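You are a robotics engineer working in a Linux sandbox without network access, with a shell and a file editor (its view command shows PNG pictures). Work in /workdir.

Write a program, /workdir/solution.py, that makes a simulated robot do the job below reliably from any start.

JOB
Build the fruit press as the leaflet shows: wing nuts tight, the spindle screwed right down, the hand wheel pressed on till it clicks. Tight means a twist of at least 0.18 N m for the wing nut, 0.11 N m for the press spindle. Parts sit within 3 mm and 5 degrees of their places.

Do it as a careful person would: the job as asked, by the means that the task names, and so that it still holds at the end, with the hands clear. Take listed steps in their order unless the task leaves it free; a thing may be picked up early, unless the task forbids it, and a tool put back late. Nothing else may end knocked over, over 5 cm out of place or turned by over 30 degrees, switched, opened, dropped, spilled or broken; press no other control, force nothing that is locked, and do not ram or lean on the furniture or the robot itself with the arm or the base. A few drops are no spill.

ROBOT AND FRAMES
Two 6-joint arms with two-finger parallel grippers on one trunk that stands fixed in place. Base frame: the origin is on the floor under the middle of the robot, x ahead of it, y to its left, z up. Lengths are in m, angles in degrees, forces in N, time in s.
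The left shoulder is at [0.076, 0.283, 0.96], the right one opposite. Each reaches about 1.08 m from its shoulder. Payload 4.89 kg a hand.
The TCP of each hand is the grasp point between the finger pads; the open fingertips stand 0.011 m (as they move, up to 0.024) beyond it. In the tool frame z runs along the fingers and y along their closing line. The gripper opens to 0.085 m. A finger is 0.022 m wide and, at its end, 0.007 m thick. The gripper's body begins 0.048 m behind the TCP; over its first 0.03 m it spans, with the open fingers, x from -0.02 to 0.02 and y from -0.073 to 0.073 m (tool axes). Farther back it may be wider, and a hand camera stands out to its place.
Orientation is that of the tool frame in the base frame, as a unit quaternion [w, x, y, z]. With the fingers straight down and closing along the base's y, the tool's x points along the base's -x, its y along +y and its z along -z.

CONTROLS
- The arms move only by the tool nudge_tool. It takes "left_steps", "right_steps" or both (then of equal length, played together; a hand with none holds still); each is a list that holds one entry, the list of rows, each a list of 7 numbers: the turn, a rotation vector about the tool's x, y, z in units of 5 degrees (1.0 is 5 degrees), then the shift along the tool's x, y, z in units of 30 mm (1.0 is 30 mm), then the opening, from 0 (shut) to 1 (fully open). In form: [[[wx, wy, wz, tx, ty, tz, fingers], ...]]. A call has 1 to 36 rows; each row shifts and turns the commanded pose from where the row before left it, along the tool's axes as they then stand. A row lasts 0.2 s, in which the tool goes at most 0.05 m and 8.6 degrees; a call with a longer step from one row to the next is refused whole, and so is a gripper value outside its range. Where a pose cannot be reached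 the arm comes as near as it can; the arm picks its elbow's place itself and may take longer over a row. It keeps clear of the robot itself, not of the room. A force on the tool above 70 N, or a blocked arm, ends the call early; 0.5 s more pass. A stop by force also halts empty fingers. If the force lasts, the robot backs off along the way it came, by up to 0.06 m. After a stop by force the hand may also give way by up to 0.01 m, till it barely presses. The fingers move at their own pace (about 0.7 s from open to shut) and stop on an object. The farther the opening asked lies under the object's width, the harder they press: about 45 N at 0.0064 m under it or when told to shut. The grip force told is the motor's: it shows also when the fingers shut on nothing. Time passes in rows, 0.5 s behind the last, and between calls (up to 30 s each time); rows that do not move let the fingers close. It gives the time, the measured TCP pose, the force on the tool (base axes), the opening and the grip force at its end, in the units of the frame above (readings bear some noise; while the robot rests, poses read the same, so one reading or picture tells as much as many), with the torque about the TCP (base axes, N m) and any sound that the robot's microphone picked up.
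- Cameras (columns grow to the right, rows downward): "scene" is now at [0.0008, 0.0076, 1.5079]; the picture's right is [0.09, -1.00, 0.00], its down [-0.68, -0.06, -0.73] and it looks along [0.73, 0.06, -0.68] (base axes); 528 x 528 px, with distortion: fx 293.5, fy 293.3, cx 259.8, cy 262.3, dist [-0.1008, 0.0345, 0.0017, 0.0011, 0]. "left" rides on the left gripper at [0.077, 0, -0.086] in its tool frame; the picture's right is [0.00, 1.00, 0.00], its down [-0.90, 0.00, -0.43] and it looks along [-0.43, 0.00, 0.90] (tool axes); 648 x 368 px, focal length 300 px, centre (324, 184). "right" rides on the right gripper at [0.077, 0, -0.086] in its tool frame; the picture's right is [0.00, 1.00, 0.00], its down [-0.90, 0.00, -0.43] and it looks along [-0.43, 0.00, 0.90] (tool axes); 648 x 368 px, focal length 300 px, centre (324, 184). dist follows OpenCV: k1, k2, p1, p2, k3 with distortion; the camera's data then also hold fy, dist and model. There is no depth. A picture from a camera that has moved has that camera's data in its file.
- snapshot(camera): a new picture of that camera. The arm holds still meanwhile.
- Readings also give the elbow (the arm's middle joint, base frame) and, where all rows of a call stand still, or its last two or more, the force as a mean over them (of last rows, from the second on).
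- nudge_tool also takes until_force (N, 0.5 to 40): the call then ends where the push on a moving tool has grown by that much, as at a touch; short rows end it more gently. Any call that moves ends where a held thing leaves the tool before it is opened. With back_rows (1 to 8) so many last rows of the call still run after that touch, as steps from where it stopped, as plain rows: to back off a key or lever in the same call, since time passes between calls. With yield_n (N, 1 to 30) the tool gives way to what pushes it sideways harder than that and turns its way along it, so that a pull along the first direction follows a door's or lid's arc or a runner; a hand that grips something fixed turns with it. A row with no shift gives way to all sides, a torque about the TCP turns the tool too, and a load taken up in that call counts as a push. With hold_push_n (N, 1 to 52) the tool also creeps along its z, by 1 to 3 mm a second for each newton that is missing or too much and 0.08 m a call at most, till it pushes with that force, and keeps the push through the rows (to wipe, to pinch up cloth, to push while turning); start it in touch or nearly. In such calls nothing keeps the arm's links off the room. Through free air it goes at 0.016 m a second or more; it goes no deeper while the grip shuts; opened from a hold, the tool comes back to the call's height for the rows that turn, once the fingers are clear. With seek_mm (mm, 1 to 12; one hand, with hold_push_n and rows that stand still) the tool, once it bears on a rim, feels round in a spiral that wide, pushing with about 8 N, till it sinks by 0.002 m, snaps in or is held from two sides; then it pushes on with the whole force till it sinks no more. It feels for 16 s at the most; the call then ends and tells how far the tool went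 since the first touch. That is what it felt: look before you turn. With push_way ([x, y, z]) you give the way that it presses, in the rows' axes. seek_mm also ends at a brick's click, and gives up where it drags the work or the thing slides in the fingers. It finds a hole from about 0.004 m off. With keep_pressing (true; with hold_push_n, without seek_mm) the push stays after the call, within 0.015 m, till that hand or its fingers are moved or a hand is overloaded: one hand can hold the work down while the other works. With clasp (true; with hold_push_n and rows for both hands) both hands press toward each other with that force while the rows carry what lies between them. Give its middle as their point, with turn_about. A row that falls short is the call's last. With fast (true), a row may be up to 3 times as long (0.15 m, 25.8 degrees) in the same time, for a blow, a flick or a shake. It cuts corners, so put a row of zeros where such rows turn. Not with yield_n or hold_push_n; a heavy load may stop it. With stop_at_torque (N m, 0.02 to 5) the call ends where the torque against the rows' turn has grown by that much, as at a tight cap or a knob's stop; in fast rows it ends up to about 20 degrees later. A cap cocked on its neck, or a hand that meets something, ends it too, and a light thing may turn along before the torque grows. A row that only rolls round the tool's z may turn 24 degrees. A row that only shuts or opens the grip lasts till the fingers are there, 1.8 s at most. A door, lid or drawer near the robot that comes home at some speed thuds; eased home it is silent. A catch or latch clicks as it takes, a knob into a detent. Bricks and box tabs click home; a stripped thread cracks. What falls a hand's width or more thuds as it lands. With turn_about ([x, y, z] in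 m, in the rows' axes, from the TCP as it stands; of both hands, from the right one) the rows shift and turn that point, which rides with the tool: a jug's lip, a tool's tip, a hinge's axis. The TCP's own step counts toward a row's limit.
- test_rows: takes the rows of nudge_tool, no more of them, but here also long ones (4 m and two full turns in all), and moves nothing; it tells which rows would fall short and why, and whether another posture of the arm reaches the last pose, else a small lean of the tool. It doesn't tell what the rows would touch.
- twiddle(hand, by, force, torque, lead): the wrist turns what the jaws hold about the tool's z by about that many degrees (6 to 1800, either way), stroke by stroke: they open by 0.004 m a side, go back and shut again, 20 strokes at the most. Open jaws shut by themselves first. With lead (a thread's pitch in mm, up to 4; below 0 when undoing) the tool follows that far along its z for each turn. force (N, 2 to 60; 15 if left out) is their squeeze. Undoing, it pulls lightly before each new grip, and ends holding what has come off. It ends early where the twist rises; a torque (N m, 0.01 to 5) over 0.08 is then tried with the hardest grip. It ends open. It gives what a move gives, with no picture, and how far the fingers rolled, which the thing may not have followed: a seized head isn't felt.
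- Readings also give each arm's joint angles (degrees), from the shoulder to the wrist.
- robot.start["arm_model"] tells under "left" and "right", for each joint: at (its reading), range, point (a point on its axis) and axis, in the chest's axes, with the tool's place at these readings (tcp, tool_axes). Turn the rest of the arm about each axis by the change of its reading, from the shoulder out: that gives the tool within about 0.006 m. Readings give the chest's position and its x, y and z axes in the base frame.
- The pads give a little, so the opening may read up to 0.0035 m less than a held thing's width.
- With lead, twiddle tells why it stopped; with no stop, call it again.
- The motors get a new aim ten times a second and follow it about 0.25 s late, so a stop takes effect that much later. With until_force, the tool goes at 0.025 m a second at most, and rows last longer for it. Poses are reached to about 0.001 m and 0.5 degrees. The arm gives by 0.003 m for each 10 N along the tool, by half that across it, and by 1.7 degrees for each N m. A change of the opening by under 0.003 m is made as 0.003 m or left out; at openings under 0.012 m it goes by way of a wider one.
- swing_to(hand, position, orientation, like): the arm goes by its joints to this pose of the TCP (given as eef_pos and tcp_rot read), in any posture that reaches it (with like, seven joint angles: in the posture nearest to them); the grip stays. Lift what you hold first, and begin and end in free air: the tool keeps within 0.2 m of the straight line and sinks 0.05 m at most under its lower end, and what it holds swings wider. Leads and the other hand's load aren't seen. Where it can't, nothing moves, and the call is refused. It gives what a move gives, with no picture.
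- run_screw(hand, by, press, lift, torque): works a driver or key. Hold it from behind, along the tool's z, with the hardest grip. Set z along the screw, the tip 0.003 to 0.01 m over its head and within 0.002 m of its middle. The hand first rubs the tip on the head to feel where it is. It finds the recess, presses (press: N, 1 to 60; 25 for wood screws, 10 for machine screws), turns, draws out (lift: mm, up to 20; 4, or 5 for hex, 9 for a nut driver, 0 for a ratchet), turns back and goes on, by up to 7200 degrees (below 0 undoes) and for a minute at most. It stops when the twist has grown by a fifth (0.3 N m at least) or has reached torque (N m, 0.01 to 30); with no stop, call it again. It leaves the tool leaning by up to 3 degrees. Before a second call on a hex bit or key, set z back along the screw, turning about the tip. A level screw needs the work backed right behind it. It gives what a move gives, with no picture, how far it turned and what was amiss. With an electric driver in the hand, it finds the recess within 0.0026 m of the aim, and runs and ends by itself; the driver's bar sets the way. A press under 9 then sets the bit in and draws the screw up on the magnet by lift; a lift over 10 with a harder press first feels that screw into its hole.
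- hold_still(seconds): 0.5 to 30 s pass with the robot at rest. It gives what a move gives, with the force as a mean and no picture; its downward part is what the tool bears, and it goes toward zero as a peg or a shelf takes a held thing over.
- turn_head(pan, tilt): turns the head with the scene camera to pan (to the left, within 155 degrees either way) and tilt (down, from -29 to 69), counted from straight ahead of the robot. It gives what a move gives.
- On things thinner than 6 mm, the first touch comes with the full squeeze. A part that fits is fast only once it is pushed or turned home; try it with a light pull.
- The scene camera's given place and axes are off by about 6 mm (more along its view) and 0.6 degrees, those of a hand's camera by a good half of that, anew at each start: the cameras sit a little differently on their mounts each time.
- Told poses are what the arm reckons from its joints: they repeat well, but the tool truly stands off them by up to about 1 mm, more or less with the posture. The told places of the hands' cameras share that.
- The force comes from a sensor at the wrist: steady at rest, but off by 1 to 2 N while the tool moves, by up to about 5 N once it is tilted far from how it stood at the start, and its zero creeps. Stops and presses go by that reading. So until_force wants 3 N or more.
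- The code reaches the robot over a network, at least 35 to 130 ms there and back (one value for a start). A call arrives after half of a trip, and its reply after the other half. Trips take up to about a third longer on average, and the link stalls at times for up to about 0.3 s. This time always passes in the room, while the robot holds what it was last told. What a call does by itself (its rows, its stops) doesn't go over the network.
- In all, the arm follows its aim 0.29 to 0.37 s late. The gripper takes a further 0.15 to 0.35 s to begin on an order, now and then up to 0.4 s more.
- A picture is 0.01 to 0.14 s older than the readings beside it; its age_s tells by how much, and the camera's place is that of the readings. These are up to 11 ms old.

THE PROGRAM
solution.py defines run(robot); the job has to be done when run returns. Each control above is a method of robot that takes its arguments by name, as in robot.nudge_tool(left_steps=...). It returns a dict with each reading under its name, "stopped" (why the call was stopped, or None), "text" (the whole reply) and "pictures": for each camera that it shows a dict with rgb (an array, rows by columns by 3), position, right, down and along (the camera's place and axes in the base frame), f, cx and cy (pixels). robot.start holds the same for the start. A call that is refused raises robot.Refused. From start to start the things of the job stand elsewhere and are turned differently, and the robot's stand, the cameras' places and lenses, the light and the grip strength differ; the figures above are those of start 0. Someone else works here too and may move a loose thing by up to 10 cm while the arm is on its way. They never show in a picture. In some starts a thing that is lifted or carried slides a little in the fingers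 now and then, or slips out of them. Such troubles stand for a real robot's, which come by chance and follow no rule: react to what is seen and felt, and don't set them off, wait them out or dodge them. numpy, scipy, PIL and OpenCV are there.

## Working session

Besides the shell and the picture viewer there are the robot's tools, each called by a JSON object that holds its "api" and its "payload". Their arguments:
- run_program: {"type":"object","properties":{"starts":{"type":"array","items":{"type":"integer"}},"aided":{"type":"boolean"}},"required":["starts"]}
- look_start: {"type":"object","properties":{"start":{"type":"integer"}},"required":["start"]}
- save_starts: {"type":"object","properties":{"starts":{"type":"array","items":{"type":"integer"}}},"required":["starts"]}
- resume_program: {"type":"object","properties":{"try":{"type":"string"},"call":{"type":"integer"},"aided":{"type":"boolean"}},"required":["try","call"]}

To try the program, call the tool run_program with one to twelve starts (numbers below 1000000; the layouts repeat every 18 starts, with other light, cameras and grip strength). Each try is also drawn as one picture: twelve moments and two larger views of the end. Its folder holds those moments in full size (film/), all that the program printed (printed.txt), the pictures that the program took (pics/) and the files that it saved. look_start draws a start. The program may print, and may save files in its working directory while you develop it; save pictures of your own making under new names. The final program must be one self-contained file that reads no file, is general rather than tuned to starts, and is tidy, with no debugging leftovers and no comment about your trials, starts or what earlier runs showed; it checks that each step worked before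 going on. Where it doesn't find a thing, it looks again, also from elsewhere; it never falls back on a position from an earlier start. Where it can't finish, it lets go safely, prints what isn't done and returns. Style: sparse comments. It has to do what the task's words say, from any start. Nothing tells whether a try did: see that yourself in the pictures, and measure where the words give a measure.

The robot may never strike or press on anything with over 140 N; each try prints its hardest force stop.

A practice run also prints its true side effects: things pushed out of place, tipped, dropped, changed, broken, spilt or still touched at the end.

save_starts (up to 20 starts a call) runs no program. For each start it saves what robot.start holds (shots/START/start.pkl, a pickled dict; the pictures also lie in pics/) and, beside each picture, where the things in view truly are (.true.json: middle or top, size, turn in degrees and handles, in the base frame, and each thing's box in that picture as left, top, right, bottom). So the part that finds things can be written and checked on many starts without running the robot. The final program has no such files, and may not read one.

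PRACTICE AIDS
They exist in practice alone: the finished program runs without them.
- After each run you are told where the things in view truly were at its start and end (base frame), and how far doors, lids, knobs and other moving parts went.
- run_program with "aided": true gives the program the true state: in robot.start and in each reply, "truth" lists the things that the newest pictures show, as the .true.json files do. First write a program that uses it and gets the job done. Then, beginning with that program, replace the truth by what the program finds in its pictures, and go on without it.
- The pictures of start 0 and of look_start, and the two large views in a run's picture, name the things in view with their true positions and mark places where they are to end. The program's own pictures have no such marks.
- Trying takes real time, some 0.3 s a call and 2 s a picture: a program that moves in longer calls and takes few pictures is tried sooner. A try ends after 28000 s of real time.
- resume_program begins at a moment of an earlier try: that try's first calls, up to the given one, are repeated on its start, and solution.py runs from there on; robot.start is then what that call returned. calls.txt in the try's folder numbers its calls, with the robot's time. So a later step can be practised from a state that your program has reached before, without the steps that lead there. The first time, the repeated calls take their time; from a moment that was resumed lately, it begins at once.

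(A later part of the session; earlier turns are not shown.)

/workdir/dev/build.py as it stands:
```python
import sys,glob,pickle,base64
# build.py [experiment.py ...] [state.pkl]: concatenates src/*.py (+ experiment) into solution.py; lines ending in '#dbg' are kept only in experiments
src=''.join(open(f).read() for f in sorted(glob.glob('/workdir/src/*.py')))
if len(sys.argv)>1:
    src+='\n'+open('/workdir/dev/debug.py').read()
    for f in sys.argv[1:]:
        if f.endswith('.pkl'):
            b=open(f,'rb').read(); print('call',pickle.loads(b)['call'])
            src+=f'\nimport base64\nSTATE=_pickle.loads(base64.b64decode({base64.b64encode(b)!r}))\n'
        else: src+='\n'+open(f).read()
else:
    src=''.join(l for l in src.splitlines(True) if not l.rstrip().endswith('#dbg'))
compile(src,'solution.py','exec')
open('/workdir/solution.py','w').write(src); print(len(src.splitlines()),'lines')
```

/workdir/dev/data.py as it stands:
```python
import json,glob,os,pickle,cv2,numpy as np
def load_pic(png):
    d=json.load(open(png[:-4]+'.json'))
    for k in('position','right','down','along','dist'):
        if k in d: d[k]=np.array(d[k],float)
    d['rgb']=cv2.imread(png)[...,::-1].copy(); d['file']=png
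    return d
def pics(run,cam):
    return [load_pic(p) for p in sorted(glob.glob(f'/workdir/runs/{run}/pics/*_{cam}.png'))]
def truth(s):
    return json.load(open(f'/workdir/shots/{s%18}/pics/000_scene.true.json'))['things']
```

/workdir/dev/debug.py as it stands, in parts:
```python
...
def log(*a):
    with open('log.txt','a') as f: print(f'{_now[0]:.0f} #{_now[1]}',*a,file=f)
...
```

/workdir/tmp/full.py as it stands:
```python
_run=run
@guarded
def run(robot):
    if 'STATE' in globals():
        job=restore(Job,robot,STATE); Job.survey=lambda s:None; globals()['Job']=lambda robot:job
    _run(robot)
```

```bash
cd /workdir; cat src/30_parts.py src/40_find.py; cat dev/env.py dev/ed.py; cat tmp/p.py; du -sh runs; df -h /workdir | tail -1
```

```text
# ---------------------------------------------------------------- the parts

TABLE = 0.740
BOARD = 10 * MM


def green(r, g, b):
    return (g > 1.08 * r) & (g > 0.95 * b)


def red(r, g, b):
    return (r > 1.9 * g) & (b > 0.55 * g)


def wood(r, g, b):
    return (r > 1.05 * g) & (r < 2.4 * g) & (g > 1.1 * b)


def brass(r, g, b):
    return (r > g) & (r < 2.4 * g) & (g > 1.3 * b)


def steel(r, g, b):
    return (r < 1.55 * g) & (g < 1.6 * b) & (g < 1.1 * r)


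class Grip:
    """Where the fingers take a part: the tool's pose in the part's frame, the width, and a cost."""

    def __init__(self, point, across, approach, width, depth, cost):
        approach = unit(approach)
        self.point, self.width, self.cost = np.array(point) * MM, width * MM, cost
        self.T = pose(self.point - approach * (fingertip(self.width) - depth * MM),
                      np.c_[np.cross(across, approach), across, approach])


def grips(point, across, width, depths, leans=range(-60, 61, 10), cost=0.0):
    """A fan of grips, leaning about the closing line; depths are fingertip depths in mm, best first."""
    return [Grip(point, side * across, turn(across, lean) @ -Z, width, depth, cost + abs(lean) / 60 + (depths[0] - depth) / 12)
            for depth in depths for lean in leans for side in (1, -1)]


class Part:
    """turns: how many ways round it looks the same (0: round); ends: its height, if its two ends are alike.
    lies: the ways it can lie other than upright."""

    def __init__(self, name, shape, colour, paint, turns=1, ends=0, lies=(), grips=(), weight=0.5):
        self.name, self.shape, self.colour, self.paint = name, shape, colour, np.array(paint, float) * MM
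        self.turns, self.ends, self.lies, self.weight = turns, ends, lies, weight
        self.grips = sorted(grips, key=lambda grip: grip.cost)
        self.skin = shape.solids.skin(7 * MM if turns != 1 else 20 * MM)
        self.middle = (self.skin.min(0) + self.skin.max(0)) / 2
        self.radius = np.linalg.norm(self.skin - self.middle, axis=1).max()
        self.alike = [pose(R=turn(Z, a)) for a in np.arange(0, 360, 360 / (turns or 24))]
        if ends:
            self.alike += [S @ pose(Z * ends * MM, turn(X, 180)) for S in self.alike]


def ring(r, z, n=12):
    return [turn(Z, a) @ [r, 0, z] for a in np.arange(0, 360, 360 / n)]


def base_part():
    s = Shape(3)
    for k in range(10):
        R = turn(Z, 36 * k)
        for x, half, bright in ((52.4, 16, 1), (56.1, 15, -1), (67.9, 15, 1), (71.7, 21, -1)):
            s.line(R @ [x, -half, 58.3], R @ [x, half, 58.3], bright * R @ X)
        for side in (-1, 1):
            s.line(R @ [60, side * 17.4, 58.3], R @ [68, side * 17.4, 58.3], side * R @ Y)
    s.circle(88.5, 52.1, bright=1, arc=(-170, 170))
    for arc in ((-170, -102), (-78, 78), (102, 170)):
        s.circle(92.8, 52.1, arc=arc)
    s.cylinder(92, 0, 51.5, rims=False, sides=False).cylinder(74, 40, 57.5, rims=False, sides=False)
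    s.box((-15.6, -123.6, 0), (15.6, 123.6, 49.5), edges=False).box((-119, -14, 25), (0, 14, 48), edges=False)
    for y in (-1, 1):
        s.cylinder(4.9, 52, 174, at=(0, y * 108), rims=False).cylinder(3.9, 174, 187, at=(0, y * 108), rims=False)
        s.path([(-15.6, y * 93, 49.6), (-15.6, y * 123.6, 49.6), (15.6, y * 123.6, 49.6), (15.6, y * 93, 49.6)])
    return Part('base', s, green, ring(90, 52))


def board_part(name):
    s = Shape(5).box((-140, -135, 0), (140, 135, 10), edges=False)
    s.path([(-140, -135, 10), (140, -135, 10), (140, 135, 10), (-140, 135, 10), (-140, -135, 10)])
    if name == 'rack':
        for x in (-30.8, -49, -95.8, -114):
            s.box((x - 3.2, -130, 10), (x + 3.2, 130, 30), edges=False)
            s.path([(x - 3.5, -130, 30.3), (x + 3.5, -130, 30.3), (x + 3.5, 130, 30.3), (x - 3.5, 130, 30.3),
                    (x - 3.5, -130, 30.3)])
    else:
        s.cylinder(14.4, 10, 44.6, 7.5, SOCKET[:2] / MM, rims=False).circle(14.4, 44.6, SOCKET[:2] / MM)
        for y in (-65, 65):
            s.box((90, y - 5, 10), (130, y + 5, 22), edges=False)
    return Part(name, s, None, [])


def leaflet_part():
    s, R = Shape(6), turn(Y, 29.5)
    s.box((0, -212, 0), (150, 212, 302), R, edges=False)
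    for height in (0, 8, 95, 183):
        s.line(R @ [0, -202, height] + 3 * Z, R @ [0, 202, height] + 3 * Z)
    for y in (-210, -202, -101, 0, 101, 202, 210):
        s.line(R @ [0, y, 8] + 3 * Z, R @ [0, y, 200] + 3 * Z)
    return Part('leaflet', s, steel, [R @ [0, y, z] + 3 * Z for y in range(-195, 200, 30) for z in (4, 100)])


def crossbar_part():
    s = Shape(3).box((-16, -123, 0), (16, 123, 18), edges=False).cylinder(14.2, 18, 28, rims=False, sides=False)
    for z, side in itertools.product((0, 18), (-1, 1)):
        s.line((side * 15.9, -108, z), (side * 15.9, 108, z))
        s.circle(15.9, z, (0, side * 108), arc=(0, side * 180) if side > 0 else (180, 360))
        s.circle(5.4, z, (0, side * 108), bright=1)
    s.circle(14.2, 27.7).circle(7.3, 27.7, bright=1)
    holds = [g for y, cost in ((0, 0), (-25, 0.5), (25, 0.5)) for g in grips((0, y, 11), X, 32, (9, 4, 0), cost=cost)]
    return Part('crossbar', s, green, [(0, y, 18) for y in (-90, -60, -30, 30, 60, 90)], 2, grips=holds, weight=5.5)


def nut_part():
    s = Shape(1.5).cylinder(8.85, 0, 12, rims=False).circle(8.85, 12).circle(4.6, 11.6, bright=1).circle(8.7, 0)
    for side in (-1, 1):
        s.box((side * 9, -2, 2), (side * 15, 2, 13), edges=False).box((side * 14, -2, 9), (side * 21.5, 2, 20), edges=False)
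        for y in (-1.8, 1.8):
            s.path([(side * x, y, z) for x, z in ((9, 13), (14, 21), (20.5, 20), (22, 12), (13, 2))])
        s.line((side * 20.5, -2, 20), (side * 20.5, 2, 20))
    holds = grips((0, 0, 7), Y, 18, (5, 2, -1, -4)) + grips((0, 0, 15), X, 44, (8, 3), cost=0.5)
    holds += grips((22, 0, 16), Y, 4, (5, 0), cost=1.5)
    return Part('wing nut', s, brass, ring(7, 12, 8) + [(17, 0, 20), (-17, 0, 20)], 2,
                lies=[turn(X, 75), turn(X, 180)], grips=holds)


def wheel_part():
    s = Shape(3).cylinder(42.3, 3.5, 6.5, bore=32.7, rims=False, sides=False).circle(42.5, 5).circle(32.5, 5)
    s.cylinder(13, 0, 25.5, rims=False).cylinder(9, 25.5, 29.3, rims=False, sides=False).circle(13, 25.5).circle(9, 29.3)
    return Part('hand wheel', s, red, ring(37.5, 9) + ring(5, 29, 4), 0, lies=[turn(X, 150)],
                grips=grips((0, 0, 20), Y, 26, (8, 4, 0)))


SOCKET = np.array([34, 19, 10]) * MM
SLOTS = (-39.9 * MM, -104.9 * MM)
BASE, RACK, TRAY = base_part(), board_part('rack'), board_part('tray')
LEAFLET, CROSSBAR, NUT, WHEEL = leaflet_part(), crossbar_part(), nut_part(), wheel_part()
STAVE = Part('stave', Shape().box((-5, -16.5, 0), (5, 16.5, 95)), wood,
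             [(0, y, z) for y in (-10, 0, 10) for z in (0, 95)] + [(x, y, z) for x, y in ((5, 0), (-5, 0), (0, 16.5), (0, -16.5))
                                                                  for z in (15, 47, 80)],
             2, 95, [turn(X, 90), turn(Y, 90)],
             grips((0, 0, 85), X, 10, (9, 3), (0, -7, 7, -15, 15, -22, 22, -30, 30, -45, 45, -60, 60))
             + grips((0, 0, 82), Y, 33, (10, 2, -2, -4.5, -6.5), cost=1.0)
             + [g for z in (55, 82) for across, width in ((X, 10), (Y, 33))
                for g in grips((0, 0, z), across, width, (3, 1, -1.5, -4), (-90, -80, -70, 70, 80, 90), 1.0)])
STRAINER = Part('strainer', Shape(3).cylinder(51, 0, 70, bore=48.3, rims=False).circle(51, 70).circle(48.3, 70).circle(51, 0)
                .cylinder(48.3, 0, 30, rims=False, sides=False), steel, ring(49.6, 70), 0, lies=[turn(X, 90)],
                grips=grips((0, 49.3, 57), Y, 3.5, (12,), (0, -15, 15, -30, 30, -45, 45)), weight=3.7)
PLATE = Part('plate', Shape(3).cylinder(45.9, 0, 13.3).cylinder(12.7, 13.3, 74), wood, ring(35, 13) + ring(6, 74, 4), 0,
             lies=[turn(X, 119)], grips=grips((0, 0, 63), Y, 25.5, (10,), range(-90, 91, 10)))
HOOP = Part('hoop', Shape(3).cylinder(75.8, 0, 20, bore=70, rims=False).cylinder(70, 15, 20, bore=59.8, rims=False, sides=False)
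            .circle(75.8, 20).circle(59.8, 20).circle(75.8, 0), green, ring(68, 20), 0,
            grips=grips((0, 67.5, 14), Y, 17, (7, 4, 1), (0, -15, 15, -30, 30)), weight=2.4)
TUBE = Part('spacer tube', Shape(2).cylinder(10, 0, 105, rims=False).circle(9.9, 0).circle(9.9, 105)
            .circle(5.3, 0, bright=1).circle(5.3, 105, bright=1), steel, ring(8, 105, 6) + ring(8, 0, 6) + ring(10, 52, 6), 0, 105,
            [turn(X, 90)], grips((0, 0, 93), Y, 20, (10, 4, -1)) + grips((0, 0, 65), Y, 20, (6, 2), (-90, -75, 75, 90), 1.0))
SPINDLE = Part('spindle', Shape(2).cylinder(14.8, 74, 92, rims=False).circle(14, 74).circle(14, 92).circle(5, 92).circle(3, 106)
               .cylinder(5, 92, 105, rims=False).cylinder(6, 0, 74, rims=False), steel, ring(10, 92, 8) + ring(14.8, 83, 8), 0,
               lies=[turn(X, 84), turn(X, 90)], grips=grips((0, 0, 83), Y, 29.5, (14, 8, 2)))


# ---------------------------------------------------------------- finding things

class Sweep:
    """The edges of several views, laid onto level planes over a part of the table."""

    def __init__(self, views, lo, hi, res=1.25 * MM):
        self.views, self.lo, self.res = views, np.array(lo[:2]), res
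        self.size = ((np.array(hi[:2]) - self.lo) / res).astype(int)
        self.planes = {}

    def plane(self, level):
        """Twice the edges' direction as cosine and sine, weighted by their trust, at a height in mm."""
        if level not in self.planes:
            w, h = self.size
            total = np.zeros((3, h, w), np.float32)
            xs, ys = np.arange(w, dtype=np.float32)[None], np.arange(h, dtype=np.float32)[:, None]
            for view in self.views:
                K = np.array([[view.f, 0, view.centre[0]], [0, view.f, view.centre[1]], [0, 0, 1]])
                H = K @ inv(view.T)[:3] @ [[self.res, 0, self.lo[0]], [0, self.res, self.lo[1]], [0, 0, level * MM], [0, 0, 1]]
                H = H.astype(np.float32)
                depth = H[2, 0] * xs + H[2, 1] * ys + H[2, 2]
                u, v = ((H[k, 0] * xs + H[k, 1] * ys + H[k, 2]) / np.maximum(depth, 0.03) for k in (0, 1))
                a, b, c, seen = (layer / FINE for layer in cv2.split(cv2.remap(view.ridges, u, v, cv2.INTER_LINEAR)))
                fresh = (cv2.remap(view.fresh, u, v, cv2.INTER_LINEAR) / np.float32(255)) ** 2
                ux, uy, vx, vy = H[0, 0] - u * H[2, 0], H[0, 1] - u * H[2, 1], H[1, 0] - v * H[2, 0], H[1, 1] - v * H[2, 1]
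                px, py = a * ux + b * vx, b * ux + c * vx
                xx, xy, yy = px * ux + py * vx, px * uy + py * vy, (a * uy + 2 * b * vy) * uy + c * vy * vy
                seen *= fresh * (depth > 0.05) / (1 + np.square(np.square(depth / 0.4)))
                weight = seen * fresh * (a + c) / (xx + yy + 1e-6)
                total += [(yy - xx) * weight, -2 * xy * weight, seen]
            self.planes[level] = total[:2] / (total[2] + 0.5)
        return self.planes[level]

    def scores(self, part, R, floor):
        """For each place: how well the part's upper edges match, with its middle there."""
        points, tangents = upper_edges(part, R)
        lift = floor - (part.skin @ R[2]).min()
        cells = np.round((points - R @ part.middle)[:, :2] / self.res).astype(int)
        twice = 2 * np.arctan2(tangents[:, 1], tangents[:, 0])
        w, h = self.size
        total = np.zeros((h, w), np.float32)
        for (i, j), z, a in zip(cells, points[:, 2] + lift, twice):
            if abs(i) < w and abs(j) < h:
                to = total[max(0, -j):h - max(0, j), max(0, -i):w - max(0, i)]
                for plane, k in zip(self.plane(int(round(z / MM / 2.5)) * 2.5), (np.cos(a), np.sin(a))):
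                    cv2.scaleAdd(plane[max(0, j):h + min(0, j), max(0, i):w + min(0, i)], k, to, to)
        return total / max(len(cells), 1), lift

    def peaks(self, part, rests):
        """The best matching poses among the rests, each an orientation and a floor's height."""
        best = np.full(self.size[::-1], -1, np.float32)
        which = np.zeros(best.shape, np.int16)
        self.planes, lifts = {}, []
        for k, (R, floor) in enumerate(rests):
            score, lift = self.scores(part, R, floor)
            lifts.append(lift)
            which[score > best] = k
            best = np.maximum(best, score)
        js, is_ = np.nonzero(best == cv2.dilate(best, np.ones((7, 7))))
        for n in np.argsort(-best[js, is_])[:400]:
            k = which[js[n], is_[n]]
            R = rests[k][0]
            xy = self.lo + np.array([is_[n], js[n]]) * self.res - (R @ part.middle)[:2]
            yield Thing(part, pose([*xy, lifts[k]], R))


def upper_edges(part, R, most=64):
    """The level edges of a part that show from most sides above it."""
    rows = part.shape.edges
    rows = rows[np.abs(rows[:, 3:6] @ R[2]) < 0.7]
    eyes = [part.middle + R.T @ eye for eye in np.array(ring(0.13, 0.28, 5))]
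    rows = rows[np.mean([~part.shape.solids.hide(eye, rows[:, :3]) for eye in eyes], 0) > 0.7]
    for _, r, heights in part.shape.outlines if abs(R[2, 2]) < 0.7 else ():
        for side in (-r, r):
            sides = [[*(unit(np.cross(Z, R[2])) * side + Z * z), *Z, 0, 0, 0] for z in heights]
            rows = np.vstack([rows, sides])
    rows = rows[np.linspace(0, len(rows) - 1, min(most, len(rows))).astype(int)]
    return rows[:, :3] @ R.T, rows[:, 3:6] @ R.T


def spun(part, R, floors, span=None):
    """Rests in all directions, in steps that suit the part's size."""
    level = abs(R[2, 2]) > 0.999
    if level and not part.turns:
        return [(R, floor) for floor in floors]
    if span is None:
        span = (0, 360 / part.turns if level else 180 if part.ends and abs(R[2, 2]) < 0.01 else 360)
    length = np.linalg.norm(((part.skin - part.middle) @ R.T)[:, :2], axis=1).max()
    step = 30 if not part.turns and abs(R[2, 2]) > 0.95 else np.degrees(3 * MM / length)
    return [(turn(Z, a) @ R, floor) for a in np.arange(*span, step) for floor in floors]


def painted(part, T, views, clutter=Solids()):
    """The share of the part's visible sample points that have its colour."""
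    if part.colour is None:
        return 1.0
    points = apply(T, part.paint)
    hidden = clutter + part.shape.solids.moved(T)
    colours = [view.colours(points)[view.sees(points, hidden)] for view in views]
    colours = np.vstack(colours + [np.zeros((1, 3))])
    return part.colour(*colours.T).mean()


def best_views(views, point, count):
    """The views that see the point from nearest by."""
    seeing = [v for v in views if v.sees(np.array([point]), Solids())[0] and v.inside(v.project(point), 15)]
    return sorted(seeing, key=lambda v: np.linalg.norm(v.T[:3, 3] - point))[:count]


class Thing:
    def __init__(self, part, T, score=1.0):
        self.part, self.T, self.score = part, T, score
        self.built = False

    @property
    def solids(self):
        return self.part.shape.solids.moved(self.T)

    @property
    def middle(self):
        return apply(self.T, self.part.middle)

    @property
    def top(self):
        return np.r_[self.middle[:2], apply(self.T, self.part.skin)[:, 2].max()]


def solids_of(things):
    return sum((thing.solids for thing in things), Solids())


def joined(things, T):
    """Upright things as one shape in the frame T."""
    shape = Shape(3)
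    for thing in things:
        P, own = inv(T) @ thing.T, thing.part.shape
        shape.solids += own.solids.moved(P)
        ways = (own.edges[:, 3:].reshape(-1, 3) @ P[:3, :3].T).reshape(-1, 6)
        shape.edges = np.vstack([shape.edges, np.c_[apply(P, own.edges[:, :3]), ways]])
        shape.outlines += [(apply(P, [*at, 0])[:2], r, heights * P[2, 2] + P[2, 3]) for at, r, heights in own.outlines]
    return shape


def scattered(thing, count):
    """Poses a few mm and degrees round a thing's, on the same level."""
    luck = np.random.default_rng(0)
    spin = 0.025 / thing.part.radius * 8
    return [pose(thing.middle + luck.normal(0, 2.5 * MM, 3) * [1, 1, 0], turn(Z, luck.normal(0, spin))) @ shifted(thing.T, -thing.middle)
            for _ in range(count)]


def rests(part, tier):
    """How a part may rest: upright, then lying flat or tipped a little, then leaning on something."""
    floors = [TABLE, TABLE + BOARD]
    if tier == 0:
        return spun(part, np.eye(3), floors + [TABLE + 22 * MM] * (part is CROSSBAR))
    if part is NUT:
        ways = [turn(axis, a) for axis in (X, X + Y, Y, Y - X) for a in ((25, 50), (75, 100, 140, 180))[tier - 1]]
    elif tier == 1:
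        ways = list(part.lies) + [turn(X, 9)] * (part.radius > 40 * MM and not part.turns and part is not SPINDLE)
    else:
        ways = [turn(R[:, 2] @ turn(Z, 90), a) @ R for R in part.lies for a in (-28, -19, -11, -5, 5, 11, 19, 28)
                if a > 0 or not part.ends] + [turn(X, 20)] * (not part.turns)
    return [rest for R in ways for rest in spun(part, R, floors + [TABLE + 30 * MM] * (part.ends > 0 and tier == 1))]


def settle(part, T, views, clutter, slack=3, reaches=(3, 2, 2), lean=None):
    """Fit a resting part, and rate it by its edges and its colour."""
    views = best_views(views, Thing(part, T).top, 7) if part.grips else views
    lean = lean or (1.5 if np.abs(T[2, :3]).max() > 0.999 else 5)
    found = fit(part.shape, T, views, (slack, slack, min(lean, 3), lean, lean, 6), clutter, reaches, part.middle)
    enough = min(1, found.count / (min(len(views), 2) * 0.2 * len(part.shape.edges) + 1))
    return Thing(part, found.T, found.score * enough * min(1, 0.3 + painted(part, found.T, views, clutter)))


def overlaps(thing, others, by=2.8 * MM):
    skin = apply(thing.T, thing.part.skin)
    solids = solids_of(others).near(thing.middle, thing.part.radius)
    return solids.distance(np.vstack([skin, (skin + thing.middle) / 2])).min() < -by


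def find(part, sweep, rests, known, count, least):
    """Up to so many more things of a kind, the best first."""
    clutter = solids_of(known)
    guesses = (guess for guess in sweep.peaks(part, rests) if not (part.grips and overlaps(guess, known, 4.5 * MM)))
    guesses = [settle(part, guess.T, sweep.views, clutter)
               for guess in itertools.islice(guesses, (14 if part.grips else 1) + 4 * count)]
    found = []
    for thing in sorted(guesses, key=lambda thing: -thing.score):
        if thing.score > 0.6 * least and len(found) < count and not (part.grips and overlaps(thing, known + found)):
            clutter = solids_of(known + found)
            loose = settle(part, thing.T, sweep.views, clutter, 4, (7, 5, 3, 2, 2), 12 if part.grips else 1)
            thing = loose if loose.score > max(thing.score + 0.05, least + 0.08) else thing
            if thing.score > least and not (part.grips and overlaps(thing, known + found)):
                found.append(thing)
    return found
import sys,glob,time
sys.path.insert(0,'/workdir/dev')
from data import *
def log(*a): pass
def versus(*a): pass
def diff(A,B): return f'{((B[:3,3]-A[:3,3])*1000).round(2)} {np.degrees(rotvec(B[:3,:3]@A[:3,:3].T)).round(2)}'
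for _f in sorted(glob.glob('/workdir/src/*.py')):
    exec(compile(open(_f).read(),_f,'exec'),globals())
np.set_printoptions(precision=4,suppress=True,linewidth=170)
_DOWN=np.diag([-1.,1.,-1.])
def mount_of(run,side):
    p=load_pic(f'/workdir/runs/{run}/pics/000_{side}.png'); s=int(run.split('start')[1])
    try:
        d=pickle.load(open(f'/workdir/shots/{s}/start.pkl','rb')); q=d[side+'_tcp_rot']
        tool=pose(d[side+'_eef_pos'],Rotation.from_quat([*q[1:],q[0]]).as_matrix())
        return inv(tool)@pose(p['position'],np.c_[p['right'],p['down'],p['along']])
    except FileNotFoundError:
        return pose([0.077,0,-0.086],np.array([[0,1,0],[-0.9035,0,-0.4286],[-0.4286,0,0.9035]]).T)
def views_of(run,side,cam=None,width=0.0853):
    cam=cam or Camera(); M=mount_of(run,side); out=[]
    for p in pics(run,side):
        C=pose(p['position'],np.c_[p['right'],p['down'],p['along']])
        v=View(p,cam,pose(C[:3,3],camera_axes(p)),C@inv(M),width); v.file=p['file']; v.raw=p['rgb']; out.append(v)
    return out
def draw(view,items,scale=3,clutter=None,crop=None,gain=1.0):
    im=cv2.resize(np.clip(view.raw*gain,0,255).astype('u1'),None,fx=scale,fy=scale,interpolation=cv2.INTER_CUBIC)
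    cols=[(255,255,0),(0,255,255),(255,0,255),(255,60,60),(60,60,255),(0,255,0)]
    for k,(shape,T) in enumerate(items):
        rows=shape.samples(apply(inv(T),view.T[:3,3])); pts=apply(T,rows[:,:3])
        pts=pts[view.sees(pts,clutter or Solids())]
        for u in (view.project(pts)+0.5)*scale-0.5:
            cv2.circle(im,(int(u[0]*16),int(u[1]*16)),12,cols[k%6],-1,cv2.LINE_AA,4)
    if crop is not None:
        c=(view.project(np.array(crop[0],float))*scale).astype(int); h=int(crop[1]*scale)
        im=cv2.copyMakeBorder(im,h,h,h,h,0); c=np.clip(c,0,view.size*scale).astype(int)
        im=im[c[1]:c[1]+2*h,c[0]:c[0]+2*h]
    return np.ascontiguousarray(im[::-1,::-1])
def save(ims,cols=2,name='/workdir/tmp/a.png'):
    ims=list(ims)
    h=max(i.shape[0] for i in ims);w=max(i.shape[1] for i in ims)
    ims=[cv2.copyMakeBorder(i,0,h-i.shape[0],0,w-i.shape[1],0) for i in ims]
    while len(ims)%cols: ims.append(np.zeros_like(ims[0]))
    cv2.imwrite(name,np.vstack([np.hstack(ims[i:i+cols]) for i in range(0,len(ims),cols)])[...,::-1])
def learn(make,params,T,views,free=None,sigma=(5,5,5,1,1,5),reaches=(3,2,2,1.5),clutter=None,camera=None):
    """joint fit of shape parameters (mm) and pose"""
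    params=dict(params); free=free or list(params); clutter=clutter or Solids(); p0=dict(params)
    for reach in reaches:
        S=make(**params); T=fit(S,T,views,sigma,clutter,(reach,),camera=camera).T
        hide=Solids.hide
        def allrows(sh,eye):
            Solids.hide=lambda s,e,p,slack=0:np.zeros(len(p),bool)
            r=sh.samples(eye); Solids.hide=hide; return r
        D=[make(**{**params,k:params[k]+0.002}) for k in free]
        J=[];R=[];W=[]
        for v in views:
            m=v.match(S,T,reach,clutter)
            if m is None: continue
            pts,n,off,w,_=m; g=v.slopes(pts,n); eye=apply(inv(T),v.T[:3,3])
            A=apply(T,allrows(S,eye)[:,:3])
            from scipy.spatial import cKDTree
            idx=cKDTree(A).query(pts)[1]
            cols=[]
            for d in D:
                B=apply(T,allrows(d,eye)[:,:3])
                cols.append(((B[idx]-A[idx])*g).sum(1)/0.002 if len(B)==len(A) else np.zeros(len(pts)))
            C=v.T
            extra=[-g@C[:3,:3]*MM,-np.cross(pts-C[:3,3],g)@C[:3,:3]*np.radians(1)] if camera else []
            J.append(np.c_[np.array(cols).T,g*MM,np.cross(pts-T[:3,3],g)*np.radians(1),*extra]);R.append(off);W.append(w)
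        J=np.vstack(J);R=np.concatenate(R);W=np.concatenate(W)
        pr=np.r_[np.full(len(free),1/4.),1/np.array(sigma,float)**2,[1/9]*3*bool(camera),[1/.12]*3*bool(camera)]; st=np.zeros(J.shape[1])
        for sc in np.geomspace(reach,0.5,6):
            w=W/(1+((R-J@st)/sc)**2)**2; st=np.linalg.solve(J.T@(J*w[:,None])+np.diag(pr),J.T@(w*R))
        for k,d in zip(free,st): params[k]+=d
        n=len(free); T=pose(T[:3,3]+st[n:n+3]*MM,from_rotvec(np.radians(st[n+3:n+6]))@T[:3,:3])
        if camera: camera.fix=camera.fix@pose(st[n+6:n+9]*MM,from_rotvec(np.radians(st[n+9:])))
    f=fit(make(**params),T,views,sigma,clutter,(2,))
    return {k:round(float(v),2) for k,v in params.items()},f
def show(T): return f'{T[:3,3]*1000} yaw {heading(T[:3,0]):.2f} tilt {angle(T[:3,2],Z):.2f}'
def ray_hit(v,uv,z):
    d=v.T[:3,:3]@np.r_[(np.array(uv,float)-v.centre)/v.f,1]; c=v.T[:3,3]; return c+d*(z-c[2])/d[2]
def triangulate(obs):
    A=np.zeros((3,3));b=np.zeros(3)
    for v,uv in obs:
        d=unit(v.T[:3,:3]@np.r_[(np.array(uv,float)-v.centre)/v.f,1]); M=np.eye(3)-np.outer(d,d); A+=M; b+=M@v.T[:3,3]
    return np.linalg.solve(A,b)
def plane(v,o,ex,ey,w,h,res=0.1,gain=1.0,step=5):
    """picture on the plane o + x ex + y ey, x in w, y in h (mm), with a grid"""
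    xs=np.arange(w[0],w[1],res); ys=np.arange(h[1],h[0],-res)
    Pp=np.array(o)+(xs[None,:,None]*np.array(ex)+ys[:,None,None]*np.array(ey))*MM
    im=np.clip(cv2.remap(v.raw,v.project(Pp).astype('f4'),None,cv2.INTER_CUBIC)*gain,0,255).astype('u1')
    for gx in range(int(np.ceil(w[0]/step))*step,int(w[1]),step):
        for gy in range(int(np.ceil(h[0]/step))*step,int(h[1]),step):
            cv2.circle(im,(int((gx-w[0])/res),int((h[1]-gy)/res)),1,(0,255,255) if gx%10 or gy%10 else (255,0,255),-1)
    for gy in range(int(np.ceil(h[0]/10))*10,int(h[1]),10): cv2.putText(im,str(gy),(0,int((h[1]-gy)/res)+4),0,0.4,(255,255,0),1)
    for gx in range(int(np.ceil(w[0]/10))*10,int(w[1]),10): cv2.putText(im,str(gx),(int((gx-w[0])/res)-8,12),0,0.4,(255,255,0),1)
    return im
def side(v,o,w,h,res=0.1,gain=1.0):
    d=unit((np.array(o)-v.T[:3,3])*[1,1,0]); return plane(v,o,np.cross(d,Z),Z,(-w,w),h,res,gain)
def flip(uv,s=1): return (647-uv[0]/s,367-uv[1]/s)
def true_pose(t):
    """pose in my part frame (upright things only)"""
    return np.array(t['centre'])
def survey(s,side):
    V=views_of(f'004_start{s}',side); cam=V[0].camera
    b=[t for t in truth(s) if t['name']=='press base'][0]; R=turn(Z,b['yaw']+90)
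    T=pose(np.r_[b['centre'][:2],.74]+R@[.0125,0,0],R)
    F=fit(BASE.shape,T,V[1:],(5,5,2,.01,.01,3),camera=cam,reaches=(10,8,5,3,2,2))
    return V,F
class FakeRobot:
    Refused=Exception
    def __init__(self,s=0): self.start=pickle.load(open(f'/workdir/shots/{s}/start.pkl','rb'))
PARTS={p.name:p for p in list(COUNTS)+[BASE]}
def recorded(run):
    """views by call number, with .meta"""
    run=glob.glob(f'/workdir/runs/{run}*')[0]; metas=[]
    with open(run+'/views.pkl','rb') as f:
        while True:
            try: metas.append(pickle.load(f))
            except EOFError: break
    out={}
    for side in('left','right'):
        m=[x for x in metas if x['side']==side]
        if not m: continue
        files=sorted(glob.glob(f'{run}/pics/*_{side}.png'),key=lambda f:int(f.split('/')[-1].split('_')[0]))[-len(m):]
        for x,f in zip(m,files): x['file']=f; x['fix_last']=m[-1]['fix']; out[x['call']]=x
    class Lazy(dict):
        def __getitem__(s,k):
            x=dict.__getitem__(s,k); cam=Camera(); cam.fix=x['fix_last']; p=load_pic(x['file'])
            v=View(p,cam,x['told'],x['tool'],x['width']); v.raw=p['rgb']; v.meta=x
            v.things=[Thing(PARTS[n],T) for n,T,b in x['things']]
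            return v
    return Lazy(sorted(out.items()))
def offline(state,s=0):
    d=pickle.load(open(state,'rb')); c=Job(FakeRobot(s)); c.unseen=0.12; c.surveyed=True
    for n,T,b,sc in d['things']:
        t=Thing(PARTS[n],T,sc); t.built=b; c.things.append(t)
        if n=='base': c.base=t
    for a,e in zip(c.arms,d['arms']):
        a.camera.fix=e['fix']; a.mount=e['mount']; a.aim=e['aim']; a.base=e['base']
    return c
def tshow(T): return f'[{T[0,3]*1000:.0f} {T[1,3]*1000:.0f} {T[2,3]*1000:.0f}] y{heading(T[:3,0]):.0f} t{angle(T[:3,2],-Z):.0f}'
def pshow(m): return m and f'{m.arm.side} {m.cost:.2f} w{m.grip.width*1000:.0f} skew {m.skew} {tshow(m.source@m.grip.T)} -> {tshow(m.target@m.grip.T)}'
def sub(p,a,b):
    p='/workdir/src/'+p if '/' not in p else p
    s=open(p).read(); assert s.count(a)==1,(p,a,s.count(a)); open(p,'w').write(s.replace(a,b))
def between(p,a,b,new):
    p='/workdir/src/'+p if '/' not in p else p
    s=open(p).read(); i=s.index(a); j=s.index(b,i); open(p,'w').write(s[:i]+new+s[j:])
exec(open('/workdir/dev/env.py').read())
# p.py run scale cols call... (o suffix: overlay)
R=recorded(sys.argv[1]); sc=float(sys.argv[2]); ims=[]
for a in sys.argv[4:]:
    k=max(x for x in R if x<=int(a.rstrip('o'))); v=R[k]
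    items=[(t.part.shape,t.T) for t in v.things]+([(PARTS[v.meta['held']].shape,v.tool@v.meta['hold'])] if v.meta['held'] else [])
    im=draw(v,items if a.endswith('o') else [],sc,solids_of(v.things)); cv2.putText(im,str(k),(3,14),0,.5,(255,255,0),1); ims.append(im)
save(ims,int(sys.argv[3]))
746M	runs
/dev/vda        252G  2.3G   79G   3% /
```

```bash
cd /workdir; python dev/build.py tmp/full.py; cat > tmp/l.sh <<'E'
#!/bin/bash
# l.sh RUN : digest of logs
for d in /workdir/runs/$1_*; do echo "== $(basename $d) $(grep -c checkpoint $d/log.txt) cps, last: $(tail -2 $d/log.txt | head -1 | cut -c1-80)"; grep -E "TROUBLE|NOT SEATED|Traceback|Error|relocated|scattered" $d/log.txt | cut -c1-${2:-150} | head -${3:-12}; done
E
chmod +x tmp/l.sh
```

```text
1890 lines
```

{"api": "run_program", "payload": {"starts": [12,6,8,9], "aided": true}}

```text
start 12: the program ran to its end; ended at 2074 s after 827 calls; force stops 1, the hardest at 70 N; side effects: none; picture: runs/022_start12/film.png
truly, at the start (base frame, m): press base middle [0.771, 0.128, 0.834], turned -87.0 degrees; oak stave middle [0.695, 0.531, 0.797], turned -90.0 degrees; oak stave middle [0.695, 0.478, 0.797], turned -90.0 degrees; oak stave middle [0.801, 0.584, 0.787], turned 20.0 degrees; oak stave middle [0.971, 0.328, 0.787], turned -133.0 degrees; oak stave middle [0.637, 0.316, 0.787], turned 139.0 degrees; oak stave middle [0.745, 0.622, 0.787], turned 157.0 degrees; oak stave middle [0.73, 0.58, 0.787], turned 72.0 degrees; oak stave middle [0.76, 0.425, 0.797], turned -90.0 degrees; oak stave middle [0.627, 0.176, 0.787], turned 111.0 degrees; oak stave middle [0.955, 0.196, 0.787], turned 101.0 degrees; pulp strainer middle [0.682, -0.134, 0.785], turned -90.0 degrees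; top hoop middle [0.858, 0.47, 0.76], turned -90.0 degrees; pressing plate middle [0.645, -0.32, 0.787], turned -50.0 degrees; crossbar middle [0.867, -0.204, 0.776], turned -90.0 degrees; spacer tube middle [0.825, 0.335, 0.802], turned -90.0 degrees
truly, at the end (base frame, m): press base middle [0.771, 0.128, 0.834], turned -87.0 degrees; oak stave middle [0.8, 0.188, 0.825], turned 165.0 degrees; oak stave middle [0.762, 0.186, 0.825], turned 21.0 degrees; oak stave middle [0.732, 0.163, 0.825], turned 56.0 degrees; oak stave middle [0.835, 0.094, 0.825], turned -123.0 degrees; oak stave middle [0.735, 0.09, 0.825], turned 129.0 degrees; oak stave middle [0.767, 0.069, 0.825], turned -15.0 degrees; oak stave middle [0.832, 0.167, 0.825], turned 129.0 degrees; oak stave middle [0.846, 0.132, 0.825], turned 93.0 degrees; oak stave middle [0.721, 0.126, 0.825], turned -87.0 degrees; pulp strainer middle [0.783, 0.129, 0.813], turned -71.0 degrees; top hoop middle [0.783, 0.127, 0.869], turned -101.0 degrees; pressing plate middle [0.785, 0.13, 0.851], turned 179.0 degrees; crossbar middle [0.784, 0.129, 0.911], turned -87.0 degrees; spacer tube middle [0.788, 0.021, 0.844], turned -117.0 degrees; spacer tube middle [0.779, 0.236, 0.844], turned -87.0 degrees
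The press is built.

start 6: the program ran to its end; ended at 2827 s after 1169 calls; force stops 0; side effects: none; picture: runs/022_start6/film.png
truly, at the start (base frame, m): press base middle [0.828, 0.112, 0.834], turned -89.0 degrees; oak stave middle [0.745, 0.531, 0.797], turned -90.0 degrees; oak stave middle [0.745, 0.478, 0.797], turned -90.0 degrees; oak stave middle [0.671, 0.551, 0.787], turned 141.0 degrees; oak stave middle [1.011, 0.355, 0.787], turned -42.0 degrees; oak stave middle [0.972, 0.243, 0.787], turned -8.0 degrees; oak stave middle [0.834, 0.596, 0.787], turned -145.0 degrees; oak stave middle [0.658, 0.413, 0.787], turned -94.0 degrees; oak stave middle [0.81, 0.425, 0.797], turned -90.0 degrees; oak stave middle [0.675, 0.356, 0.787], turned -40.0 degrees; oak stave middle [1.014, 0.142, 0.787], turned -91.0 degrees; pulp strainer middle [0.759, -0.103, 0.785], turned -90.0 degrees; top hoop middle [0.908, 0.47, 0.76], turned -90.0 degrees; pressing plate middle [0.738, -0.267, 0.787], turned 32.0 degrees; crossbar middle [0.944, -0.173, 0.776], turned -90.0 degrees; spacer tube middle [0.875, 0.335, 0.802], turned -90.0 degrees
truly, at the end (base frame, m): press base middle [0.828, 0.112, 0.834], turned -89.0 degrees; oak stave middle [0.89, 0.149, 0.825], turned 126.0 degrees; oak stave middle [0.787, 0.237, 0.745], turned -166.0 degrees; oak stave middle [0.79, 0.075, 0.825], turned 127.0 degrees; oak stave middle [0.82, 0.171, 0.825], turned 19.0 degrees; oak stave middle [0.822, 0.052, 0.825], turned 162.0 degrees; oak stave middle [0.858, 0.171, 0.825], turned 163.0 degrees; oak stave middle [0.902, 0.112, 0.825], turned -89.0 degrees; oak stave middle [0.891, 0.076, 0.825], turned 55.0 degrees; oak stave middle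 [0.789, 0.148, 0.825], turned -125.0 degrees; pulp strainer middle [0.84, 0.111, 0.813], turned -92.0 degrees; top hoop middle [0.908, 0.47, 0.76], turned -90.0 degrees; pressing plate middle [0.738, -0.267, 0.787], turned 32.0 degrees; crossbar middle [0.944, -0.173, 0.776], turned -90.0 degrees; spacer tube middle [0.875, 0.335, 0.802], turned -90.0 degrees; spacer tube middle [0.945, 0.335, 0.802], turned -90.0 degrees
Stopped: no way to grip the stave was found.
Not done: stave, plate, hoop, spacer tube, spacer tube, crossbar, wing nut, wing nut, spindle, hand wheel

start 8: the program ran to its end; ended at 101 s after 42 calls; force stops 0; side effects: none; picture: runs/022_start8/film.png
truly, at the start (base frame, m): press base middle [0.81, 0.17, 0.834], turned -90.0 degrees; oak stave middle [0.745, 0.581, 0.797], turned -90.0 degrees; oak stave middle [0.745, 0.528, 0.797], turned -90.0 degrees; oak stave middle [0.71, 0.626, 0.787], turned -123.0 degrees; oak stave middle [0.805, 0.33, 0.787], turned -170.0 degrees; oak stave middle [0.859, 0.33, 0.787], turned 174.0 degrees; oak stave middle [0.851, 0.628, 0.787], turned 139.0 degrees; oak stave middle [0.9, 0.628, 0.787], turned -154.0 degrees; oak stave middle [0.81, 0.475, 0.797], turned -90.0 degrees; oak stave middle [0.712, 0.352, 0.797], turned -151.0 degrees; oak stave middle [0.974, 0.3, 0.787], turned -44.0 degrees; pulp strainer middle [0.725, -0.043, 0.785], turned 64.0 degrees; top hoop middle [0.908, 0.52, 0.76], turned -90.0 degrees; pressing plate middle [0.707, -0.213, 0.787], turned -91.0 degrees; crossbar middle [0.934, -0.139, 0.776], turned -90.0 degrees; spacer tube middle [0.875, 0.385, 0.802], turned -90.0 degrees
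truly, at the end (base frame, m): press base middle [0.81, 0.17, 0.834], turned -90.0 degrees; oak stave middle [0.745, 0.581, 0.797], turned -90.0 degrees; oak stave middle [0.745, 0.528, 0.797], turned -90.0 degrees; oak stave middle [0.71, 0.626, 0.787], turned -123.0 degrees; oak stave middle [0.805, 0.33, 0.787], turned -170.0 degrees; oak stave middle [0.859, 0.33, 0.787], turned 174.0 degrees; oak stave middle [0.851, 0.628, 0.787], turned 139.0 degrees; oak stave middle [0.9, 0.628, 0.787], turned -154.0 degrees; oak stave middle [0.81, 0.475, 0.797], turned -90.0 degrees; oak stave middle [0.712, 0.352, 0.797], turned -151.0 degrees; oak stave middle [0.974, 0.3, 0.787], turned -44.0 degrees; pulp strainer middle [0.725, -0.043, 0.785], turned 64.0 degrees; top hoop middle [0.908, 0.52, 0.76], turned -90.0 degrees; pressing plate middle [0.707, -0.213, 0.787], turned -91.0 degrees; crossbar middle [0.934, -0.139, 0.776], turned -90.0 degrees; spacer tube middle [0.875, 0.385, 0.802], turned -90.0 degrees
EXC IndexError('list index out of range')

start 9: the program ran to its end; ended at 4356 s after 1615 calls; force stops 0; side effects: none; picture: runs/022_start9/film.png
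truly, at the start (base frame, m): press base middle [0.829, 0.114, 0.834], turned -92.0 degrees; oak stave middle [0.745, 0.531, 0.797], turned -90.0 degrees; oak stave middle [0.745, 0.478, 0.797], turned -90.0 degrees; oak stave middle [0.675, 0.552, 0.787], turned 41.0 degrees; oak stave middle [0.674, 0.073, 0.787], turned -28.0 degrees; oak stave middle [0.682, 0.342, 0.787], turned -85.0 degrees; oak stave middle [0.764, 0.576, 0.787], turned 167.0 degrees; oak stave middle [0.71, 0.597, 0.787], turned 164.0 degrees; oak stave middle [0.81, 0.425, 0.797], turned -90.0 degrees; oak stave middle [0.863, 0.276, 0.787], turned 149.0 degrees; oak stave middle [0.712, 0.347, 0.797], turned 85.0 degrees; pulp strainer middle [0.681, -0.135, 0.785], turned -175.0 degrees; top hoop middle [0.908, 0.47, 0.76], turned -90.0 degrees; pressing plate middle [0.731, -0.274, 0.787], turned -90.0 degrees; crossbar middle [0.917, -0.2, 0.776], turned -90.0 degrees; spacer tube middle [0.875, 0.335, 0.802], turned -90.0 degrees
truly, at the end (base frame, m): press base middle [0.829, 0.114, 0.834], turned -92.0 degrees; oak stave middle [0.893, 0.148, 0.825], turned 124.0 degrees; oak stave middle [0.82, 0.055, 0.825], turned -21.0 degrees; oak stave middle [0.903, 0.112, 0.825], turned -92.0 degrees; oak stave middle [0.79, 0.079, 0.825], turned 124.0 degrees; oak stave middle [0.779, 0.116, 0.825], turned 88.0 degrees; oak stave middle [0.89, 0.075, 0.825], turned -128.0 degrees; oak stave middle [0.793, 0.151, 0.825], turned 52.0 degrees; oak stave middle [0.824, 0.173, 0.825], turned 16.0 degrees; pulp strainer middle [0.841, 0.113, 0.813], turned -161.0 degrees; top hoop middle [0.843, 0.113, 0.869], turned -107.0 degrees; pressing plate middle [0.841, 0.113, 0.851], turned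 -134.0 degrees; crossbar middle [0.842, 0.113, 0.911], turned -92.0 degrees; spacer tube middle [0.838, 0.005, 0.844], turned 43.0 degrees; spacer tube middle [0.845, 0.221, 0.844], turned -70.0 degrees; wing nut middle [0.837, 0.006, 0.925], turned -111.0 degrees
Stopped: no wing nut was found.
Not done: wing nut, spindle, hand wheel
```

```bash
cd /workdir; tmp/l.sh 022 170 40; tail -22 runs/022_start8/log.txt
```

```text
== 022_start12 21 cps, last: 2066 #825 checkpoint 20 --------------------
569 #221   scattered 0.37 0.47 [-0.28  0.89  0.03] [ 0.38 -0.06 -0.23]
573 #223   scattered 0.39 0.47 [ 0.9  -0.07 -0.07] [ 0.09 -0.51 -0.02]
850 #339   scattered 0.39 0.48 [0.83 0.93 0.04] [ 0.7  -0.11  3.2 ]
855 #341   scattered 0.40 0.51 [0.92 1.33 0.06] [ 0.81 -0.13  3.01]
1467 #607 TROUBLE Mishap('the wing nut was not gripped')
1633 #672 TROUBLE Mishap('the wing nut slipped out of the fingers')
== 022_start6 11 cps, last: 2818 #1167   confirm stave [1099.8 436.4 747.5] y-166.5 t88.0 0.41
468 #187 TROUBLE Mishap('the stave slipped out of the fingers')
665 #275   scattered 0.40 0.49 [ 0.09 -0.99  0.04] [-0.09 -0.05 -0.08]
669 #277   scattered 0.43 0.52 [ 0.2   1.42 -0.02] [ 0.18 -0.05  0.82]
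684 #282 TROUBLE Mishap('the stave slipped out of the fingers')
1067 #450   scattered 0.30 0.41 [-2.07 -6.55  0.11] [ 0.16 -0.13  5.15]
1071 #452   scattered 0.32 0.40 [6.22 0.19 0.07] [ 0.08 -0.27 -4.33]
1071 #452 TROUBLE Mishap('the stave is not where it was')
1531 #637 TROUBLE Mishap('the stave was not gripped')
1646 #687 TROUBLE Mishap('no way to grip the stave was found')
2278 #943 TROUBLE Mishap('no stave was found')
2552 #1051 TROUBLE Mishap('no way to grip the stave was found')
== 022_start8 0 cps, last: 
100 #42 Traceback (most recent call last):
IndexError: list index out of range
== 022_start9 18 cps, last: 4356 #1615    trim left [-0.6 -0.8  1. ] [ 0.05 -0.22  0.14]
829 #334 TROUBLE Mishap('the stave met something above its place')
2028 #829 TROUBLE Mishap('no wing nut was found')
2481 #983 TROUBLE Mishap('no wing nut was found')
2962 #1145 TROUBLE Mishap('no wing nut was found')
3406 #1298 TROUBLE Mishap('no wing nut was found')
3881 #1460 TROUBLE Mishap('no wing nut was found')
                         ~~~~~~~~~~~^^
  File "solution.py", line 1180, in survey
    self.survey_side(arm, self.calibrate(arm))
    ~~~~~~~~~~~~~~~~^^^^^^^^^^^^^^^^^^^^^^^^^^
  File "solution.py", line 1171, in survey_side
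    self.detect(parts, views, area, [0, 1])
    ~~~~~~~~~~~^^^^^^^^^^^^^^^^^^^^^^^^^^^^
  File "solution.py", line 1156, in detect
    for thing in find(part, sweep, ways, self.things, self.missing(part) + doubt, HINT if doubt or not part.grips else SURE):
                 ~~~~^^^^^^^^^^^^^^^^^^^^^^^^^^^^^^^^^^^^^^^^^^^^^^^^^^^^^^^^^^^^^^^^^^^^^^^^^^^^^^^^^^^^^^^^^^^^^^^^^^^^^^^
  File "solution.py", line 796, in find
    for guess in itertools.islice(guesses, (14 if part.grips else 1) + 4 * count)]
                 ~~~~~~~~~~~~~~~~^^^^^^^^^^^^^^^^^^^^^^^^^^^^^^^^^^^^^^^^^^^^^^^^
  File "solution.py", line 794, in <genexpr>
    guesses = (guess for guess in sweep.peaks(part, rests) if not (part.grips and overlaps(guess, known, 4.5 * MM)))
                                  ~~~~~~~~~~~^^^^^^^^^^^^^
  File "solution.py", line 671, in peaks
    R = rests[k][0]
        ~~~~~^^^
IndexError: list index out of range

100 #42 cpu 19.310872477
```

```bash
cd /workdir; for s in 12 6 8 9; do stat -c '%y %n' runs/022_start$s/log.txt runs/022_start$s/film.png runs/022_start$s/state_1.pkl runs/022_start$s/state_11.pkl 2>/dev/null; grep cpu runs/022_start$s/log.txt; done; grep -n "found\|confirm" runs/022_start8/log.txt | tail -12; grep -E "checkpoint" runs/022_start12/log.txt | awk '{printf "%s:%s ", $4,$1}'
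```

```text
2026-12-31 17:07:48.693304744 +0000 runs/022_start12/log.txt
1970-01-01 00:00:00.000000000 +0000 runs/022_start12/film.png
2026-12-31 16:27:47.228584883 +0000 runs/022_start12/state_1.pkl
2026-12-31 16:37:43.717374759 +0000 runs/022_start12/state_11.pkl
2074 #827 cpu 75.555591601
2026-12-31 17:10:27.511613558 +0000 runs/022_start6/log.txt
1970-01-01 00:00:00.000000000 +0000 runs/022_start6/film.png
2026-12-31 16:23:40.074860704 +0000 runs/022_start6/state_1.pkl
2827 #1169 cpu 330.788192665
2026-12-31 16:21:09.093715486 +0000 runs/022_start8/log.txt
1970-01-01 00:00:00.000000000 +0000 runs/022_start8/film.png
100 #42 cpu 19.310872477
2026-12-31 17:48:56.927678936 +0000 runs/022_start9/log.txt
1970-01-01 00:00:00.000000000 +0000 runs/022_start9/film.png
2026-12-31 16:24:55.769566152 +0000 runs/022_start9/state_1.pkl
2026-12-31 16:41:22.518311657 +0000 runs/022_start9/state_11.pkl
4356 #1615 cpu 866.475012908
7:100 #42   found 0 tray [824.1 -138.6 739.1] y-0.2 t0.3 0.46
8:100 #42   found 0 strainer [724.7 -42.5 750.0] y0.0 t0.2 0.70
9:100 #42   found 0 plate [706.6 -212.9 750.1] y-0.0 t0.4 0.55
10:100 #42   found 0 hand wheel [858.8 -213.5 750.6] y0.0 t0.3 0.65
11:100 #42   found 0 spindle [860.3 -118.5 750.1] y0.0 t0.7 0.59
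12:100 #42   found 0 wing nut [836.7 -24.2 750.3] y59.9 t0.8 0.60
13:100 #42   found 0 wing nut [986.8 -3.5 740.5] y102.0 t0.7 0.59
survey:480 1:524 2:563 3:607 4:652 5:699 6:749 7:795 8:843 9:890 10:939 11:986 12:1038 13:1080 14:1131 15:1184 16:1238 17:1439 18:1801 19:1987 20:2066 
```

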